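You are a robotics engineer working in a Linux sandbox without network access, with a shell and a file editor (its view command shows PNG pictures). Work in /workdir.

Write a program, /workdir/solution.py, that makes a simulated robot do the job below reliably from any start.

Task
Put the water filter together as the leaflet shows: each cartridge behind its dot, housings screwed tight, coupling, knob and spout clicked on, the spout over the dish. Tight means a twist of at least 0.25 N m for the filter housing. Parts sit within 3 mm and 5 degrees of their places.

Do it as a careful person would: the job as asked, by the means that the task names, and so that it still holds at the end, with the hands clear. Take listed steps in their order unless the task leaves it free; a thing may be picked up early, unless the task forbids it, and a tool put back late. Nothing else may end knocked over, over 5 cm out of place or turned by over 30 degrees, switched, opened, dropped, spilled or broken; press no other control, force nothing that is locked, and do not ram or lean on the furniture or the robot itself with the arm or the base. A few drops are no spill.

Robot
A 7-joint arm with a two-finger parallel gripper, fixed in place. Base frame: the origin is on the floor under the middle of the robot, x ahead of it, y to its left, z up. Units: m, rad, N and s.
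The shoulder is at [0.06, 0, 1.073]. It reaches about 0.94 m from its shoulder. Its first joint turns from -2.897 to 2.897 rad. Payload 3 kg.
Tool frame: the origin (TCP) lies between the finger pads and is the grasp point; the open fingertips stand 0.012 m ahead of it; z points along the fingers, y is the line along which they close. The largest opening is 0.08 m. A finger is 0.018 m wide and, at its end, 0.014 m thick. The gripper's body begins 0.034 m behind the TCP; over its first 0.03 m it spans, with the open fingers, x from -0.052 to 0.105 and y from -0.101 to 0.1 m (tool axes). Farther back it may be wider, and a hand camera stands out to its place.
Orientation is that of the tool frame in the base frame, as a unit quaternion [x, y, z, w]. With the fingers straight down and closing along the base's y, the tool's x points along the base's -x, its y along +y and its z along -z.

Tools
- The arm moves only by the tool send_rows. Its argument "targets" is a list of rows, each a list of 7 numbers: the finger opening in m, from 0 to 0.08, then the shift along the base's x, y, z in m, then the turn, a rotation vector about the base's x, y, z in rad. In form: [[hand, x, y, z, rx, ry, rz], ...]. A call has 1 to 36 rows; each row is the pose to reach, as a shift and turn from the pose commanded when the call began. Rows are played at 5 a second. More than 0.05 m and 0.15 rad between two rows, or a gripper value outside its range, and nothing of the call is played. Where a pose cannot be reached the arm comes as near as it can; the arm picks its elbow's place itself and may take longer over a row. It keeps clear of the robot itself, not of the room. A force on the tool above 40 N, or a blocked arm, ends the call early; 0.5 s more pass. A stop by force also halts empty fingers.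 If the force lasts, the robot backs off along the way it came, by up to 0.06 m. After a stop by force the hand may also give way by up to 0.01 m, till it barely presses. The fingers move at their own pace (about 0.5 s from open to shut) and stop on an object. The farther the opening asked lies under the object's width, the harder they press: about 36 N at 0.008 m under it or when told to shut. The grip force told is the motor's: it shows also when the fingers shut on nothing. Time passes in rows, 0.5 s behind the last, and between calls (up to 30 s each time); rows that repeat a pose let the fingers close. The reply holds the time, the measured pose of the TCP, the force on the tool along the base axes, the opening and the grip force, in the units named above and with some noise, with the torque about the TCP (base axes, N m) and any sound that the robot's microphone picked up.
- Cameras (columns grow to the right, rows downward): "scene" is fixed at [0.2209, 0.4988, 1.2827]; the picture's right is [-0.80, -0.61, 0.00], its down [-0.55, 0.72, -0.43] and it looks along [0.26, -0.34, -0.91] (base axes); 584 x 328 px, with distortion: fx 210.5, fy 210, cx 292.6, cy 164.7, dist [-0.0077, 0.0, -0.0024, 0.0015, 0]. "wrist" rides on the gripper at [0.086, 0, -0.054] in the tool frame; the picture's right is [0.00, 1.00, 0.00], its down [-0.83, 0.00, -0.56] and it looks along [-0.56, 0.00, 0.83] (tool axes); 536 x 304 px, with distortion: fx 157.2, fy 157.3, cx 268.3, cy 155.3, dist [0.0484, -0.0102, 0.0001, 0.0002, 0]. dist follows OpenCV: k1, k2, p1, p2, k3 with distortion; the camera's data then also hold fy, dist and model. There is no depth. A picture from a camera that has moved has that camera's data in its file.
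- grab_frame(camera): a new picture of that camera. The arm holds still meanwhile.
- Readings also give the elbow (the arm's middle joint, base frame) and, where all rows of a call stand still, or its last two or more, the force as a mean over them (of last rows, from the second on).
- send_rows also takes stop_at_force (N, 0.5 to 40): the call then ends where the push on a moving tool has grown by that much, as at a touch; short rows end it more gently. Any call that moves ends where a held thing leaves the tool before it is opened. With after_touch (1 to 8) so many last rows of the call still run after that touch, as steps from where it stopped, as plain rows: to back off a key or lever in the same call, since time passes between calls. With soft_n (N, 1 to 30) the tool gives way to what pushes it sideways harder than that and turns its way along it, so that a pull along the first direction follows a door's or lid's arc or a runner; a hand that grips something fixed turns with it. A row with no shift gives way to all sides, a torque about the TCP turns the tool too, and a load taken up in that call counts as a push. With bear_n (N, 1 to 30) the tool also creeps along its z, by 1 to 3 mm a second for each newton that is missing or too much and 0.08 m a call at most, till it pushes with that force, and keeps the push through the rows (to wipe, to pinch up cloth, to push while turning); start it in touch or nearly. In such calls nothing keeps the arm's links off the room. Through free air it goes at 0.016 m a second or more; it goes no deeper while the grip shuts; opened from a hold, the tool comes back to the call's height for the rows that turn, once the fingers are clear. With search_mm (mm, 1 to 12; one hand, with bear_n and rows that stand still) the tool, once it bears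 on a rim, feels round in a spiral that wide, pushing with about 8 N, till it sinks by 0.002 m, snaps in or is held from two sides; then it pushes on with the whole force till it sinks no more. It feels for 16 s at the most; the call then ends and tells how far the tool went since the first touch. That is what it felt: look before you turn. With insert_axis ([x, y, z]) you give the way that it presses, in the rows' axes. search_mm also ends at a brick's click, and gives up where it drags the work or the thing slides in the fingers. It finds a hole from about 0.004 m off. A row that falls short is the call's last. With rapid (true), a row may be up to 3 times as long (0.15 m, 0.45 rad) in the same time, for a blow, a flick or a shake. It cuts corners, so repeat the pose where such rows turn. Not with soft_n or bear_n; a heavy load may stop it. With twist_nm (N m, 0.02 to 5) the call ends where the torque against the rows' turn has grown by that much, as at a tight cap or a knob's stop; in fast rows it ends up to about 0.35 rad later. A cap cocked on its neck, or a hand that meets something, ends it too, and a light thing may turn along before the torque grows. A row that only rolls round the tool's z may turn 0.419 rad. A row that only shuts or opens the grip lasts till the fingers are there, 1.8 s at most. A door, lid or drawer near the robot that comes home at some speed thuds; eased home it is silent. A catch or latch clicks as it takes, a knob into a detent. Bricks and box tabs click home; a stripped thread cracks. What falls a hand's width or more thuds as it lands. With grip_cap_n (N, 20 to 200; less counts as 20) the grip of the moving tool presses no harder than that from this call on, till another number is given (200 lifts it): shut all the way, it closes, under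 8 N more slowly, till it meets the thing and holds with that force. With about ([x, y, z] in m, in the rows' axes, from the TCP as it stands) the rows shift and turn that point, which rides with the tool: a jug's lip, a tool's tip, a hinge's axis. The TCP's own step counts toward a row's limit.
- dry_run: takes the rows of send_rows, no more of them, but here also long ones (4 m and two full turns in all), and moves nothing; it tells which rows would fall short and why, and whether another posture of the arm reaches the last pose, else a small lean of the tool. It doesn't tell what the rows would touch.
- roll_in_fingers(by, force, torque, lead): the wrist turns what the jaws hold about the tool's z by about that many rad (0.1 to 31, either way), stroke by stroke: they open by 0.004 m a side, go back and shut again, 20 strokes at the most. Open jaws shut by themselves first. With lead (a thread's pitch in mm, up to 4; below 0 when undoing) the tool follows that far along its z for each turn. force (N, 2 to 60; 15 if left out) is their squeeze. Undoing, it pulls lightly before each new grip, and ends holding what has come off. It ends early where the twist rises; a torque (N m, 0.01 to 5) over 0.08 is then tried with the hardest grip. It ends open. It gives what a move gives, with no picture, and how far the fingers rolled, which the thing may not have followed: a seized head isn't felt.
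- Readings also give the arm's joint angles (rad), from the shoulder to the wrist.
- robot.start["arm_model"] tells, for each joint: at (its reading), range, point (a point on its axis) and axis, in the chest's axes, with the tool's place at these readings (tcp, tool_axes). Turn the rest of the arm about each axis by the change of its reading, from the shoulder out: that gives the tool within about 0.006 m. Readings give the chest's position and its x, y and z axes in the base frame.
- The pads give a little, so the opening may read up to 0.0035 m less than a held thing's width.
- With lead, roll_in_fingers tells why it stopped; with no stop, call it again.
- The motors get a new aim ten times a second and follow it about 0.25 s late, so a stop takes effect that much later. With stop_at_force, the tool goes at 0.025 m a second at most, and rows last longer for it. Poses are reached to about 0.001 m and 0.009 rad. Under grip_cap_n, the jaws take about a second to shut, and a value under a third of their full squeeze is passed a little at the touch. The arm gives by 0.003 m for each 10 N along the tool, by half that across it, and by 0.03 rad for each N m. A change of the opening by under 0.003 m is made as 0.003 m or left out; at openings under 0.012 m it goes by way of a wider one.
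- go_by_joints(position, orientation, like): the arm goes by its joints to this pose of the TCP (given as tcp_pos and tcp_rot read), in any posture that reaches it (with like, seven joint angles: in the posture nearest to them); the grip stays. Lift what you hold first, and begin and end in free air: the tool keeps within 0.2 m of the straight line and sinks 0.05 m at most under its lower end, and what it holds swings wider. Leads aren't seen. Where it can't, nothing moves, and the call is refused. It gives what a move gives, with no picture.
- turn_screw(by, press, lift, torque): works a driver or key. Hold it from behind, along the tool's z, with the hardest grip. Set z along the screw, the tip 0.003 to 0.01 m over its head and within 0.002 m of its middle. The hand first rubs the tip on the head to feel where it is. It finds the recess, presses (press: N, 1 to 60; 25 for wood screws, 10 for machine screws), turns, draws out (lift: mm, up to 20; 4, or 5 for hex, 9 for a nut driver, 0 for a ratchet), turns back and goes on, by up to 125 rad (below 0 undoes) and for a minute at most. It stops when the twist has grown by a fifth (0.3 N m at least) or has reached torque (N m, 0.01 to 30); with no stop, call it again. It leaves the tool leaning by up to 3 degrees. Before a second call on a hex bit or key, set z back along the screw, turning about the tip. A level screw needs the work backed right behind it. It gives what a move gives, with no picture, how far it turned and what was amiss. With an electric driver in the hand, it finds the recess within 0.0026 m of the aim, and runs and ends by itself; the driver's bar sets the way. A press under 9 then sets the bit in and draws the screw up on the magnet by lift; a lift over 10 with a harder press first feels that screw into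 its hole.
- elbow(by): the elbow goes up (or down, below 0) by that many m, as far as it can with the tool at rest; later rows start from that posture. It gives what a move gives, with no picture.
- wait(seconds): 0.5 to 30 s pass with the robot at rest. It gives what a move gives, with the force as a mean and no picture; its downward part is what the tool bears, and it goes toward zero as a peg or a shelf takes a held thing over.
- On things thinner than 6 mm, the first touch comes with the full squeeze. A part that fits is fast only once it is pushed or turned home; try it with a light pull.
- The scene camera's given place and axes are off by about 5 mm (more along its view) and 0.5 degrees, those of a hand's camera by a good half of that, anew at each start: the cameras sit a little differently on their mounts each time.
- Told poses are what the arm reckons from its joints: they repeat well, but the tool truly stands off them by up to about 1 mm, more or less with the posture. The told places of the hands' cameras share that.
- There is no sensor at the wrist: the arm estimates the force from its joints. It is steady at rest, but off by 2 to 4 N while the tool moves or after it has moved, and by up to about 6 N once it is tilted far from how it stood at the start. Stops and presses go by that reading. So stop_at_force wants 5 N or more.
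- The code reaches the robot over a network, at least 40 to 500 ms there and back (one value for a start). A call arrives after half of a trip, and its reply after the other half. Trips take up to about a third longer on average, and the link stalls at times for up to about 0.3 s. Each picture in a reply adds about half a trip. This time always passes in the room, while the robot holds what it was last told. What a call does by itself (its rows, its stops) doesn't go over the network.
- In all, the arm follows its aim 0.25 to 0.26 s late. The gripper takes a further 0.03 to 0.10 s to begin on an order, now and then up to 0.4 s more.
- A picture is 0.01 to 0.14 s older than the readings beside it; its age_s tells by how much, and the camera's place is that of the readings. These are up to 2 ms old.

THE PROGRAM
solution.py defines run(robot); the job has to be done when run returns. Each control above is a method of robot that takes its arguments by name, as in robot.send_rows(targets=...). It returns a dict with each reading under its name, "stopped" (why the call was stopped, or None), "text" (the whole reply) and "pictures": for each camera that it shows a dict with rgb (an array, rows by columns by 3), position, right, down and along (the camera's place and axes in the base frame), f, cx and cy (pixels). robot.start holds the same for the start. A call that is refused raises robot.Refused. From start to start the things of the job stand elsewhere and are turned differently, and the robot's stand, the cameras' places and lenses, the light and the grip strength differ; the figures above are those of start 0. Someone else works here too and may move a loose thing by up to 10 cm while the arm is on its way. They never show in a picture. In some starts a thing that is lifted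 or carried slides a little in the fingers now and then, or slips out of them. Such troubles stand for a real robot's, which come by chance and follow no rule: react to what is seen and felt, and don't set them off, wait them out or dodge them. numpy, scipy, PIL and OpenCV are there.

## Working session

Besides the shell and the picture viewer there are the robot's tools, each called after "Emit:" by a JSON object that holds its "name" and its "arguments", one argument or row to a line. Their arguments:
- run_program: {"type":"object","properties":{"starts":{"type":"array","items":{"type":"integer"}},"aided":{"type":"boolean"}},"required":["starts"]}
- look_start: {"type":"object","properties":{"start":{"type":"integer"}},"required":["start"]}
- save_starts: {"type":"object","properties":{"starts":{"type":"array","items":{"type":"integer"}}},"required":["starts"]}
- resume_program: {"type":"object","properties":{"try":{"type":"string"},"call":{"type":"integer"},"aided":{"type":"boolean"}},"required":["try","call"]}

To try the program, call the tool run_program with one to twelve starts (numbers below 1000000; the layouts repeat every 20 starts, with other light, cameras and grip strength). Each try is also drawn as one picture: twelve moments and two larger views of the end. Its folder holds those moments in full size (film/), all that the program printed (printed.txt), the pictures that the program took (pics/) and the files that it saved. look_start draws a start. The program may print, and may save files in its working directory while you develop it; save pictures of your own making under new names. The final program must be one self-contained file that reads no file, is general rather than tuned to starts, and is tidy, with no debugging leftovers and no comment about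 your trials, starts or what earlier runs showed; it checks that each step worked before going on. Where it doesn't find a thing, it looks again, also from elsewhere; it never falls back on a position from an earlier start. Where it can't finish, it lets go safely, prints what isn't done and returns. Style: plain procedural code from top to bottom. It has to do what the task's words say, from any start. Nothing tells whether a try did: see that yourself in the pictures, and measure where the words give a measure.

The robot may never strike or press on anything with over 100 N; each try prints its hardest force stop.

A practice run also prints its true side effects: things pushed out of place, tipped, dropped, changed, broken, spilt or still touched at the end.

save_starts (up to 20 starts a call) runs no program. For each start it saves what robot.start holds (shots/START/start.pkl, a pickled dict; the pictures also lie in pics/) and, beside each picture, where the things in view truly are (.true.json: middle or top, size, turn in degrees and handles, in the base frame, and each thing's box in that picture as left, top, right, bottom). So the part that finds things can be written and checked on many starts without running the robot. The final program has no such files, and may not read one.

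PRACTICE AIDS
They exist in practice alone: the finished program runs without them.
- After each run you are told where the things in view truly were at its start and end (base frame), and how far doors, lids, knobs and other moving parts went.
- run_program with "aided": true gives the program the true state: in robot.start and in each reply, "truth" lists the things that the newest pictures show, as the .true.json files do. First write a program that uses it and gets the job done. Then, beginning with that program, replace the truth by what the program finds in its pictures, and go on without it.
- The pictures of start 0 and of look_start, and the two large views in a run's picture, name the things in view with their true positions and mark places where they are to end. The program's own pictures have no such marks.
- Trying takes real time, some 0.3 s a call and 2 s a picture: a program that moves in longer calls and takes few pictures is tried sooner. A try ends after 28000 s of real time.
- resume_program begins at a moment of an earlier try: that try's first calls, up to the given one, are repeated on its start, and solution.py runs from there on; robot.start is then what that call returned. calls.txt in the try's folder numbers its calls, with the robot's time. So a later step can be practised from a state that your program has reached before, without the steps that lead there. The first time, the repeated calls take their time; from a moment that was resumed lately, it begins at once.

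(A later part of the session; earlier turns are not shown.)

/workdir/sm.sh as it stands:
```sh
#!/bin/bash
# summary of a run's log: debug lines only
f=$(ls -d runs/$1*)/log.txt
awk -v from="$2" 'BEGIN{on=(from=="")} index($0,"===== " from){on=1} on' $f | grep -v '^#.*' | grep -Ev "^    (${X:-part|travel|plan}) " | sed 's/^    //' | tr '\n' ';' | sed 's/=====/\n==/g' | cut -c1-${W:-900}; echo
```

Emit:
{"name": "run_program", "arguments": {
  "starts": [80,82,85,88,90,74,97,99],
  "aided": true
}}

```text
start 80: the program ran to its end; ended at 400 s after 267 calls; force stops 0; side effects: none; picture: runs/036_start80/film.png
truly, at the start (base frame, m): water filter base middle [0.464, 0.142, 0.744], turned -86.0 degrees; housing seal middle [0.297, 0.552, 0.734], turned -2.0 degrees; sediment cartridge middle [0.371, 0.384, 0.775], turned -2.0 degrees; cartridge cap middle [0.318, -0.104, 0.733], turned -5.0 degrees; housing seal middle [0.294, 0.467, 0.734], turned -2.0 degrees; carbon cartridge middle [0.376, 0.544, 0.775], turned -2.0 degrees; cartridge cap middle [0.312, -0.174, 0.733], turned -5.0 degrees; housing seal middle [0.291, 0.382, 0.734], turned -2.0 degrees; ceramic cartridge middle [0.374, 0.464, 0.775], turned -2.0 degrees; cartridge cap middle [0.306, -0.243, 0.733], turned -5.0 degrees; drip dish middle [0.392, -0.12, 0.733], turned -5.0 degrees; drip grille middle [0.382, -0.24, 0.736], turned -5.0 degrees; filter housing middle [0.457, 0.546, 0.79], turned -2.0 degrees; filter housing middle [0.453, 0.461, 0.79], turned -2.0 degrees; filter housing middle [0.45, 0.376, 0.79], turned -2.0 degrees; inlet coupling middle [0.471, -0.112, 0.738], turned -5.0 degrees
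truly, at the end (base frame, m): water filter base middle [0.464, 0.142, 0.744], turned -86.0 degrees; housing seal middle [0.297, 0.552, 0.734], turned -2.0 degrees; sediment cartridge middle [0.371, 0.384, 0.775], turned -2.0 degrees; cartridge cap middle [0.318, -0.104, 0.733], turned -5.0 degrees; housing seal middle [0.294, 0.467, 0.734], turned -2.0 degrees; carbon cartridge middle [0.376, 0.544, 0.775], turned -2.0 degrees; cartridge cap middle [0.312, -0.174, 0.733], turned -5.0 degrees; housing seal middle [0.501, 0.077, 0.752], turned 17.0 degrees; ceramic cartridge middle [0.374, 0.464, 0.775], turned -2.0 degrees; cartridge cap middle [0.306, -0.243, 0.733], turned -5.0 degrees; drip dish middle [0.426, 0.012, 0.737], turned 79.0 degrees; drip grille middle [0.426, 0.011, 0.746], turned -82.0 degrees; filter housing middle [0.457, 0.546, 0.79], turned -2.0 degrees; filter housing middle [0.453, 0.461, 0.79], turned -2.0 degrees; filter housing middle [0.45, 0.376, 0.79], turned -2.0 degrees; inlet coupling middle [0.471, -0.112, 0.738], turned -5.0 degrees
seal 3: DROPPED on purpose
The water filter is put together.

start 82: the program ran to its end; ended at 464 s after 271 calls; force stops 0; side effects: none; picture: runs/036_start82/film.png
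truly, at the start (base frame, m): water filter base middle [0.551, 0.141, 0.744], turned -88.0 degrees; housing seal middle [0.358, 0.56, 0.734], turned 1.0 degrees; sediment cartridge middle [0.441, 0.397, 0.775], turned 1.0 degrees; cartridge cap middle [0.341, -0.095, 0.733], turned 0.0 degrees; housing seal middle [0.36, 0.475, 0.734], turned 1.0 degrees; carbon cartridge middle [0.439, 0.557, 0.775], turned 1.0 degrees; cartridge cap middle [0.341, -0.165, 0.733], turned 0.0 degrees; housing seal middle [0.361, 0.391, 0.734], turned 1.0 degrees; ceramic cartridge middle [0.44, 0.477, 0.775], turned 1.0 degrees; cartridge cap middle [0.341, -0.235, 0.733], turned 0.0 degrees; drip dish middle [0.417, -0.105, 0.733], turned 0.0 degrees; drip grille middle [0.417, -0.225, 0.736], turned 0.0 degrees; filter housing middle [0.518, 0.563, 0.79], turned 1.0 degrees; filter housing middle [0.52, 0.478, 0.79], turned 1.0 degrees; filter housing middle [0.521, 0.393, 0.79], turned 1.0 degrees; inlet coupling middle [0.495, -0.09, 0.738], turned 0.0 degrees
truly, at the end (base frame, m): water filter base middle [0.551, 0.141, 0.744], turned -88.0 degrees; housing seal middle [0.358, 0.56, 0.734], turned 1.0 degrees; sediment cartridge middle [0.441, 0.397, 0.775], turned 1.0 degrees; cartridge cap middle [0.341, -0.095, 0.733], turned 0.0 degrees; housing seal middle [0.36, 0.475, 0.734], turned 1.0 degrees; carbon cartridge middle [0.439, 0.557, 0.775], turned 1.0 degrees; cartridge cap middle [0.341, -0.165, 0.733], turned 0.0 degrees; housing seal middle [0.587, 0.075, 0.752], turned -26.0 degrees; ceramic cartridge middle [0.44, 0.477, 0.775], turned 1.0 degrees; cartridge cap middle [0.341, -0.235, 0.733], turned 0.0 degrees; drip dish middle [0.51, 0.012, 0.737],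 turned 94.0 degrees; drip grille middle [0.511, 0.011, 0.746], turned -115.0 degrees; filter housing middle [0.518, 0.563, 0.79], turned 1.0 degrees; filter housing middle [0.52, 0.478, 0.79], turned 1.0 degrees; filter housing middle [0.521, 0.393, 0.79], turned 1.0 degrees; inlet coupling middle [0.495, -0.09, 0.738], turned 0.0 degrees
seal 3: DROPPED on purpose
The water filter is put together.

start 85: the program ran to its end; ended at 526 s after 352 calls; force stops 0; side effects: none; picture: runs/036_start85/film.png
truly, at the start (base frame, m): water filter base middle [0.429, 0.139, 0.744], turned -88.0 degrees; housing seal middle [0.252, 0.565, 0.734], turned -1.0 degrees; sediment cartridge middle [0.328, 0.398, 0.775], turned -1.0 degrees; cartridge cap middle [0.253, -0.141, 0.733], turned 5.0 degrees; housing seal middle [0.25, 0.48, 0.734], turned -1.0 degrees; carbon cartridge middle [0.332, 0.558, 0.775], turned -1.0 degrees; cartridge cap middle [0.259, -0.211, 0.733], turned 5.0 degrees; housing seal middle [0.248, 0.395, 0.734], turned -1.0 degrees; ceramic cartridge middle [0.33, 0.478, 0.775], turned -1.0 degrees; cartridge cap middle [0.265, -0.281, 0.733], turned 5.0 degrees; drip dish middle [0.33, -0.145, 0.733], turned 5.0 degrees; drip grille middle [0.34, -0.264, 0.736], turned 5.0 degrees; filter housing middle [0.412, 0.561, 0.79], turned -1.0 degrees; filter housing middle [0.41, 0.476, 0.79], turned -1.0 degrees; filter housing middle [0.408, 0.391, 0.79], turned -1.0 degrees; inlet coupling middle [0.406, -0.123, 0.738], turned 5.0 degrees
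truly, at the end (base frame, m): water filter base middle [0.429, 0.139, 0.744], turned -88.0 degrees; housing seal middle [0.252, 0.565, 0.734], turned -1.0 degrees; sediment cartridge middle [0.328, 0.398, 0.775], turned -1.0 degrees; cartridge cap middle [0.255, -0.141, 0.733], turned 5.0 degrees; housing seal middle [0.25, 0.48, 0.734], turned -1.0 degrees; carbon cartridge middle [0.332, 0.558, 0.775], turned -1.0 degrees; cartridge cap middle [0.262, -0.21, 0.733], turned 5.0 degrees; housing seal middle [0.464, 0.073, 0.752], turned 78.0 degrees; ceramic cartridge middle [0.33, 0.478, 0.775], turned -1.0 degrees; cartridge cap middle [0.268, -0.28, 0.733], turned 5.0 degrees; drip dish middle [0.387, 0.009, 0.737], turned 25.0 degrees; drip grille middle [0.386, 0.009, 0.746], turned 47.0 degrees; filter housing middle [0.412, 0.561, 0.79], turned -1.0 degrees; filter housing middle [0.41, 0.476, 0.79], turned -1.0 degrees; filter housing middle [0.408, 0.391, 0.79], turned -1.0 degrees; inlet coupling middle [0.408, -0.122, 0.738], turned 5.0 degrees
dish: the dish slipped out of the fingers
seal 3: DROPPED on purpose
The water filter is put together.

start 88: the program ran to its end; ended at 411 s after 274 calls; force stops 0; side effects: none; picture: runs/036_start88/film.png
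truly, at the start (base frame, m): water filter base middle [0.421, 0.429, 0.744], turned -37.0 degrees; housing seal middle [-0.018, 0.587, 0.734], turned 43.0 degrees; sediment cartridge middle [0.153, 0.52, 0.775], turned 43.0 degrees; cartridge cap middle [0.453, 0.103, 0.733], turned 48.0 degrees; housing seal middle [0.04, 0.525, 0.734], turned 43.0 degrees; carbon cartridge middle [0.045, 0.638, 0.775], turned 43.0 degrees; cartridge cap middle [0.505, 0.057, 0.733], turned 48.0 degrees; housing seal middle [0.098, 0.462, 0.734], turned 43.0 degrees; ceramic cartridge middle [0.099, 0.579, 0.775], turned 43.0 degrees; cartridge cap middle [0.558, 0.01, 0.733], turned 48.0 degrees; drip dish middle [0.511, 0.153, 0.733], turned 48.0 degrees; drip grille middle [0.601, 0.074, 0.736], turned 48.0 degrees; filter housing middle [0.1, 0.696, 0.79], turned 43.0 degrees; filter housing middle [0.158, 0.633, 0.79], turned 43.0 degrees; filter housing middle [0.215, 0.571, 0.79], turned 43.0 degrees; inlet coupling middle [0.552, 0.222, 0.738], turned 48.0 degrees
truly, at the end (base frame, m): water filter base middle [0.421, 0.429, 0.744], turned -37.0 degrees; housing seal middle [-0.018, 0.587, 0.734], turned 43.0 degrees; sediment cartridge middle [0.153, 0.52, 0.775], turned 43.0 degrees; cartridge cap middle [0.453, 0.103, 0.733], turned 48.0 degrees; housing seal middle [0.04, 0.525, 0.734], turned 43.0 degrees; carbon cartridge middle [0.045, 0.638, 0.775], turned 43.0 degrees; cartridge cap middle [0.505, 0.057, 0.733], turned 48.0 degrees; housing seal middle [0.494, 0.415, 0.752], turned 82.0 degrees; ceramic cartridge middle [0.099, 0.579, 0.775], turned 43.0 degrees; cartridge cap middle [0.558, 0.01, 0.733], turned 48.0 degrees; drip dish middle [0.496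, 0.316, 0.737], turned 127.0 degrees; drip grille middle [0.495, 0.316, 0.746], turned -29.0 degrees; filter housing middle [0.1, 0.696, 0.79], turned 43.0 degrees; filter housing middle [0.158, 0.633, 0.79], turned 43.0 degrees; filter housing middle [0.215, 0.571, 0.79], turned 43.0 degrees; inlet coupling middle [0.552, 0.222, 0.738], turned 48.0 degrees
seal 3: DROPPED on purpose
The water filter is put together.

start 90: the program ran to its end; ended at 466 s after 290 calls; force stops 0; side effects: none; picture: runs/036_start90/film.png
truly, at the start (base frame, m): water filter base middle [0.451, 0.155, 0.744], turned -98.0 degrees; housing seal middle [0.249, 0.567, 0.734], turned 4.0 degrees; sediment cartridge middle [0.341, 0.409, 0.775], turned 4.0 degrees; cartridge cap middle [0.241, -0.148, 0.733], turned 7.0 degrees; housing seal middle [0.255, 0.483, 0.734], turned 4.0 degrees; carbon cartridge middle [0.329, 0.568, 0.775], turned 4.0 degrees; cartridge cap middle [0.249, -0.217, 0.733], turned 7.0 degrees; housing seal middle [0.262, 0.398, 0.734], turned 4.0 degrees; ceramic cartridge middle [0.335, 0.489, 0.775], turned 4.0 degrees; cartridge cap middle [0.258, -0.287, 0.733], turned 7.0 degrees; drip dish middle [0.317, -0.148, 0.733], turned 7.0 degrees; drip grille middle [0.332, -0.268, 0.736], turned 7.0 degrees; filter housing middle [0.408, 0.579, 0.79], turned 4.0 degrees; filter housing middle [0.415, 0.495, 0.79], turned 4.0 degrees; filter housing middle [0.421, 0.41, 0.79], turned 4.0 degrees; inlet coupling middle [0.393, -0.124, 0.738], turned 7.0 degrees
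truly, at the end (base frame, m): water filter base middle [0.451, 0.155, 0.744], turned -98.0 degrees; housing seal middle [0.249, 0.567, 0.734], turned 4.0 degrees; sediment cartridge middle [0.341, 0.409, 0.775], turned 4.0 degrees; cartridge cap middle [0.243, -0.148, 0.733], turned 7.0 degrees; housing seal middle [0.255, 0.483, 0.734], turned 4.0 degrees; carbon cartridge middle [0.329, 0.568, 0.775], turned 4.0 degrees; cartridge cap middle [0.252, -0.217, 0.733], turned 7.0 degrees; housing seal middle [0.475, 0.084, 0.752], turned 20.0 degrees; ceramic cartridge middle [0.335, 0.489, 0.775], turned 4.0 degrees; cartridge cap middle [0.261, -0.287, 0.733], turned 7.0 degrees; drip dish middle [0.388, 0.034, 0.737], turned 30.0 degrees; drip grille middle [0.388, 0.033, 0.746], turned 48.0 degrees; filter housing middle [0.408, 0.579, 0.79], turned 4.0 degrees; filter housing middle [0.415, 0.495, 0.79], turned 4.0 degrees; filter housing middle [0.421, 0.41, 0.79], turned 4.0 degrees; inlet coupling middle [0.395, -0.123, 0.738], turned 7.0 degrees
seal 3: DROPPED on purpose
The water filter is put together.

start 74: the program ran to its end; ended at 545 s after 357 calls; force stops 0; side effects: none; picture: runs/036_start74/film.png
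truly, at the start (base frame, m): water filter base middle [0.547, 0.14, 0.744], turned -90.0 degrees; housing seal middle [0.342, 0.582, 0.734], turned 3.0 degrees; sediment cartridge middle [0.429, 0.42, 0.775], turned 3.0 degrees; cartridge cap middle [0.371, -0.119, 0.733], turned -12.0 degrees; housing seal middle [0.346, 0.497, 0.734], turned 3.0 degrees; carbon cartridge middle [0.422, 0.58, 0.775], turned 3.0 degrees; cartridge cap middle [0.356, -0.187, 0.733], turned -12.0 degrees; housing seal middle [0.35, 0.412, 0.734], turned 3.0 degrees; ceramic cartridge middle [0.426, 0.5, 0.775], turned 3.0 degrees; cartridge cap middle [0.341, -0.255, 0.733], turned -12.0 degrees; drip dish middle [0.443, -0.145, 0.733], turned -12.0 degrees; drip grille middle [0.417, -0.262, 0.736], turned -12.0 degrees; filter housing middle [0.502, 0.589, 0.79], turned 3.0 degrees; filter housing middle [0.506, 0.504, 0.79], turned 3.0 degrees; filter housing middle [0.509, 0.419, 0.79], turned 3.0 degrees; inlet coupling middle [0.523, -0.147, 0.738], turned -12.0 degrees
truly, at the end (base frame, m): water filter base middle [0.547, 0.14, 0.744], turned -90.0 degrees; housing seal middle [0.342, 0.582, 0.734], turned 3.0 degrees; sediment cartridge middle [0.429, 0.42, 0.775], turned 3.0 degrees; cartridge cap middle [0.371, -0.119, 0.733], turned -12.0 degrees; housing seal middle [0.346, 0.497, 0.734], turned 3.0 degrees; carbon cartridge middle [0.422, 0.58, 0.775], turned 3.0 degrees; cartridge cap middle [0.356, -0.187, 0.733], turned -12.0 degrees; housing seal middle [0.581, 0.074, 0.752], turned -131.0 degrees; ceramic cartridge middle [0.426, 0.5, 0.775], turned 3.0 degrees; cartridge cap middle [0.341, -0.255, 0.733], turned -12.0 degrees; drip dish middle [0.502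, 0.012, 0.737], turned 83.0 degrees; drip grille middle [0.505, 0.012, 0.748], turned -80.0 degrees; filter housing middle [0.502, 0.589, 0.79], turned 3.0 degrees; filter housing middle [0.506, 0.504, 0.79], turned 3.0 degrees; filter housing middle [0.509, 0.419, 0.79], turned 3.0 degrees; inlet coupling middle [0.523, -0.147, 0.738], turned -12.0 degrees
seal 3: DROPPED on purpose
The water filter is put together.

start 97: the program ran to its end; ended at 418 s after 276 calls; force stops 0; side effects: none; picture: runs/036_start97/film.png
truly, at the start (base frame, m): water filter base middle [0.516, 0.255, 0.744], turned -96.0 degrees; housing seal middle [0.341, 0.695, 0.734], turned -1.0 degrees; sediment cartridge middle [0.417, 0.528, 0.775], turned -1.0 degrees; cartridge cap middle [0.338, 0.016, 0.733], turned -1.0 degrees; housing seal middle [0.339, 0.61, 0.734], turned -1.0 degrees; carbon cartridge middle [0.421, 0.688, 0.775], turned -1.0 degrees; cartridge cap middle [0.337, -0.054, 0.733], turned -1.0 degrees; housing seal middle [0.337, 0.525, 0.734], turned -1.0 degrees; ceramic cartridge middle [0.419, 0.608, 0.775], turned -1.0 degrees; cartridge cap middle [0.335, -0.124, 0.733], turned -1.0 degrees; drip dish middle [0.414, 0.004, 0.733], turned -1.0 degrees; drip grille middle [0.411, -0.116, 0.736], turned -1.0 degrees; filter housing middle [0.501, 0.692, 0.79], turned -1.0 degrees; filter housing middle [0.499, 0.607, 0.79], turned -1.0 degrees; filter housing middle [0.497, 0.522, 0.79], turned -1.0 degrees; inlet coupling middle [0.492, 0.018, 0.738], turned -1.0 degrees
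truly, at the end (base frame, m): water filter base middle [0.516, 0.255, 0.744], turned -96.0 degrees; housing seal middle [0.341, 0.695, 0.734], turned -1.0 degrees; sediment cartridge middle [0.417, 0.529, 0.775], turned -1.0 degrees; cartridge cap middle [0.34, 0.015, 0.733], turned 0.0 degrees; housing seal middle [0.339, 0.61, 0.734], turned -1.0 degrees; carbon cartridge middle [0.421, 0.689, 0.775], turned -1.0 degrees; cartridge cap middle [0.339, -0.055, 0.733], turned 0.0 degrees; housing seal middle [0.542, 0.184, 0.752], turned 18.0 degrees; ceramic cartridge middle [0.419, 0.609, 0.775], turned -1.0 degrees; cartridge cap middle [0.339, -0.125, 0.733], turned 0.0 degrees; drip dish middle [0.457, 0.133, 0.737], turned -8.0 degrees; drip grille middle [0.458, 0.133, 0.746], turned 14.0 degrees; filter housing middle [0.501, 0.692, 0.79], turned -1.0 degrees; filter housing middle [0.499, 0.607, 0.79], turned -1.0 degrees; filter housing middle [0.497, 0.522, 0.79], turned -1.0 degrees; inlet coupling middle [0.494, 0.019, 0.738], turned 0.0 degrees
seal 3: DROPPED on purpose
The water filter is put together.

start 99: the program ran to its end; ended at 542 s after 306 calls; force stops 0; side effects: none; picture: runs/036_start99/film.png
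truly, at the start (base frame, m): water filter base middle [0.401, 0.295, 0.744], turned -84.0 degrees; housing seal middle [0.251, 0.701, 0.734], turned -1.0 degrees; sediment cartridge middle [0.329, 0.535, 0.775], turned -1.0 degrees; cartridge cap middle [0.247, 0.013, 0.733], turned -2.0 degrees; housing seal middle [0.25, 0.616, 0.734], turned -1.0 degrees; carbon cartridge middle [0.331, 0.695, 0.775], turned -1.0 degrees; cartridge cap middle [0.244, -0.057, 0.733], turned -2.0 degrees; housing seal middle [0.249, 0.531, 0.734], turned -1.0 degrees; ceramic cartridge middle [0.33, 0.615, 0.775], turned -1.0 degrees; cartridge cap middle [0.241, -0.127, 0.733], turned -2.0 degrees; drip dish middle [0.322, 0.0, 0.733], turned -2.0 degrees; drip grille middle [0.318, -0.119, 0.736], turned -2.0 degrees; filter housing middle [0.411, 0.699, 0.79], turned -1.0 degrees; filter housing middle [0.41, 0.614, 0.79], turned -1.0 degrees; filter housing middle [0.409, 0.529, 0.79], turned -1.0 degrees; inlet coupling middle [0.401, 0.012, 0.738], turned -2.0 degrees
truly, at the end (base frame, m): water filter base middle [0.401, 0.295, 0.744], turned -84.0 degrees; housing seal middle [0.251, 0.701, 0.734], turned -1.0 degrees; sediment cartridge middle [0.329, 0.535, 0.775], turned -1.0 degrees; cartridge cap middle [0.248, 0.013, 0.733], turned -2.0 degrees; housing seal middle [0.25, 0.616, 0.734], turned -1.0 degrees; carbon cartridge middle [0.331, 0.695, 0.775], turned -1.0 degrees; cartridge cap middle [0.245, -0.057, 0.733], turned -2.0 degrees; housing seal middle [0.441, 0.233, 0.752], turned -28.0 degrees; ceramic cartridge middle [0.33, 0.615, 0.775], turned -1.0 degrees; cartridge cap middle [0.243, -0.127, 0.733], turned -2.0 degrees; drip dish middle [0.37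, 0.162, 0.737], turned 4.0 degrees; drip grille middle [0.371, 0.162, 0.746], turned -41.0 degrees; filter housing middle [0.411, 0.699, 0.79], turned -1.0 degrees; filter housing middle [0.41, 0.614, 0.79], turned -1.0 degrees; filter housing middle [0.409, 0.529, 0.79], turned -1.0 degrees; inlet coupling middle [0.402, 0.013, 0.738], turned -2.0 degrees
grille: the fingers didn't close on the grille as they should
seal 3: DROPPED on purpose
The water filter is put together.
```

```bash
cd /workdir && ls runs | tail -20 && W=1600 ./sm.sh 036_start74 grille | head -80
```

```text
035_start61
035_start62
035_start63
035_start64
035_start65
035_start66
035_start67
035_start68
035_start69
035_start74
035_start76
035_start79
036_start74
036_start80
036_start82
036_start85
036_start88
036_start90
036_start97
036_start99

== grille;grip [-0.2, -0.1, 0.0] [0.0, 0.0, 0.0] 0.41 T[-1.8,0.2,0.4]0;held [0.0, -0.0, 0.0] [0.0, 0.0, 0.0] 0.45 0.45 T[-0.7,0.4,-0.1]0;base [0.5, -0.2] -0.21 0.67;held [0.8, -0.0, -0.1] [-0.0, 0.065, 0.0] 0.36 0.48 T[-1.6,-0.1,1.0]3;base [-0.7, 0.1] 0.14 0.37;bearer [-0.0, -0.1, 0.0];miss [3.3, 0.3, -10.7] [-0.003, -0.062, 0.0];held [-0.0, -0.0, -0.0] [-0.0, -0.0, 0.0] 0.47 0.47 T[-2.3,0.6,0.8]1;base [-0.4, -0.1] -0.01 0.4;bearer [0.0, -0.0, 0.0];miss [-0.5, 0.0, -11.2] [-0.001, 0.005, 0.0];gap 2.13 WRONG (2.5, 0);base [1.0, 0.3] 0.26 0.52;bearer [-0.0, -0.1, 0.0];over seat grille [4.2, 1.7, 0.0] 0 0.57;true [([0.503, 0.012, 0.737], 0), ([0.507, 0.012, 0.748], 6)];base [-0.3, -0.4] -0.28 0.52;bearer [-0.3, -0.5, 0.0];over seat grille [3.3, 1.9, 0.0] 0 0.44;true [([0.502, 0.012, 0.737], 0), ([0.505, 0.012, 0.748], 7)];base [0.6, 0.7] 0.08 0.54;bearer [0.8, -0.8, 0.0];over seat grille [2.3, 1.7, 0.0] 0 0.51;true [([0.502, 0.012, 0.737], 0), ([0.505, 0.012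, 0.748], 7)];
== seal 3;grip [-0.1, -0.6, -0.3] [0.012, -0.006, 0.0] 0.67 T[-0.4,-0.0,-0.7]1;held [0.0, 0.1, 0.1] [0.008, -0.0, 0.0] 0.78 0.78 T[0.2,-0.0,0.2]0;base [0.0, -0.1] -0.21 0.72;held [0.0, 0.0, -0.0] [0.002, -0.0, 0.0] 0.74 0.73 T[-0.2,0.2,0.2]1;base [-0.3, -0.1] 0.14 0.51;miss [0.1, -0.6, -23.2] [0.007, 0.003, -0.0];held [0.0, 0.0, 0.0] [0.001, 0.001, 0.0] 0.74 0.74 T[-0.2,0.8,-0.1]0;base [-0.1, -0.1] -0.01 0.47;miss [0.8, -0.1, -18.9] [0.002, 0.009, -0.0];held [0.0, 0.1, 0.0] [0.001, 0.001, 0.0] 0.72 0.73 T[-0.2,0.6,-0.6]1;base [-0.1, -0.0] -0.01 0.49;miss [0.9, -0.3, -18.4] [-0.003, 0.002, 0.0];held [0.0, -0.0, 0.0] [-0.002, 0.001, -0.0] 0.73 0.73 T[0.1,0.0,0.3]0;base [0.2, 0.1] 0.03 0.46;miss [-0.1, 1.1, -20.3] [0.001, 0.002, -0.0];held [0.0, -0.1, 0.1] [-0.001, 0.001, -0.0] 0.73 0.73 T[-0.2,-0.2,-0.4]0;base [-0.4, -0.0] -0.03 0.48;miss [0.2, -0.0, -19.6] [0.001, 0.001, -0.0];TROUBLE DROPPED on purpose;
== seal 3;FAR seal 3 [0.5849, 0.0679, 0.7658] 28 0.62 [([0.584, 0.069, 0.765], 28)];NEAR seal 3 [0.5844, 0.0676, 0.7653] 28 0.8176 [([0.584, 0.069, 0.765], 28)];FOUND seal 3 [0.5833, 0.0691, 0.7622] 28;SET DOWN [0.4428, 0.6852, 0.7557] -1;letting go [-0.3, -0.0, 0.1];NEAR seal 3 [0.4265, 0.6891, 0.7219] 1 0.7623 [([0.426, 0.689, 0.722], 0)];FOUND seal 3 [0.4265, 0.6886, 0.72] 0;grip [1.5, -0.0, -0.0] [0.001, -0.001, 0.0] 0.59 T[-1.3,0.1,0.3]0;held [-0.0, 0.1, 0.0] [-0.002, 0.0, -0.0] 0.77 0.75 T[-0.9,-0.1,0.6]0;base [0.6, 0.0] -0.08 0.7;held [-0.0, 0.0, -0.1] [-0.001, -0.0, -0.0] 0.75 0.74 T[-1.3,0.0,0.3]0;base [-0.5, -0.0] 0.08 0.45;miss [-0.0, 0.8, -24.3] [-0.006, -0.002, 0.0];held [-0.0, -0.0, 0.0] [-0.0, -0.001, -0.0] 0.73 0.73 T[-0.7,-0.1,0.6]0;base [0.1, 0.1] 0.03 0.46;miss [0.6, -0.6, -19.6] [-0.0, 0.004, 0.0];held [-0.0, -0.0, -0.0] [-0.0, -0.001, -0.0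] 0.73 0.73 T[-1.3,0.0,0.0]0;base [-0.0, -0.0] -0.01 0.44;miss [0.0, -0.1, -20.0] [-0.0, 0.009, 0.0];base [0.4, 0.1] 0.05 0.51;over seat seal 3 [0.1, 0.0, 15.7] 0 0.75;true [];rim 17.3;pressed seal 3 -1.5;base [-0.1, -0.3] -0.09 0.53;over seat seal 3 [0.8, -0.1, 0.1] 0 0.71;true [];
```

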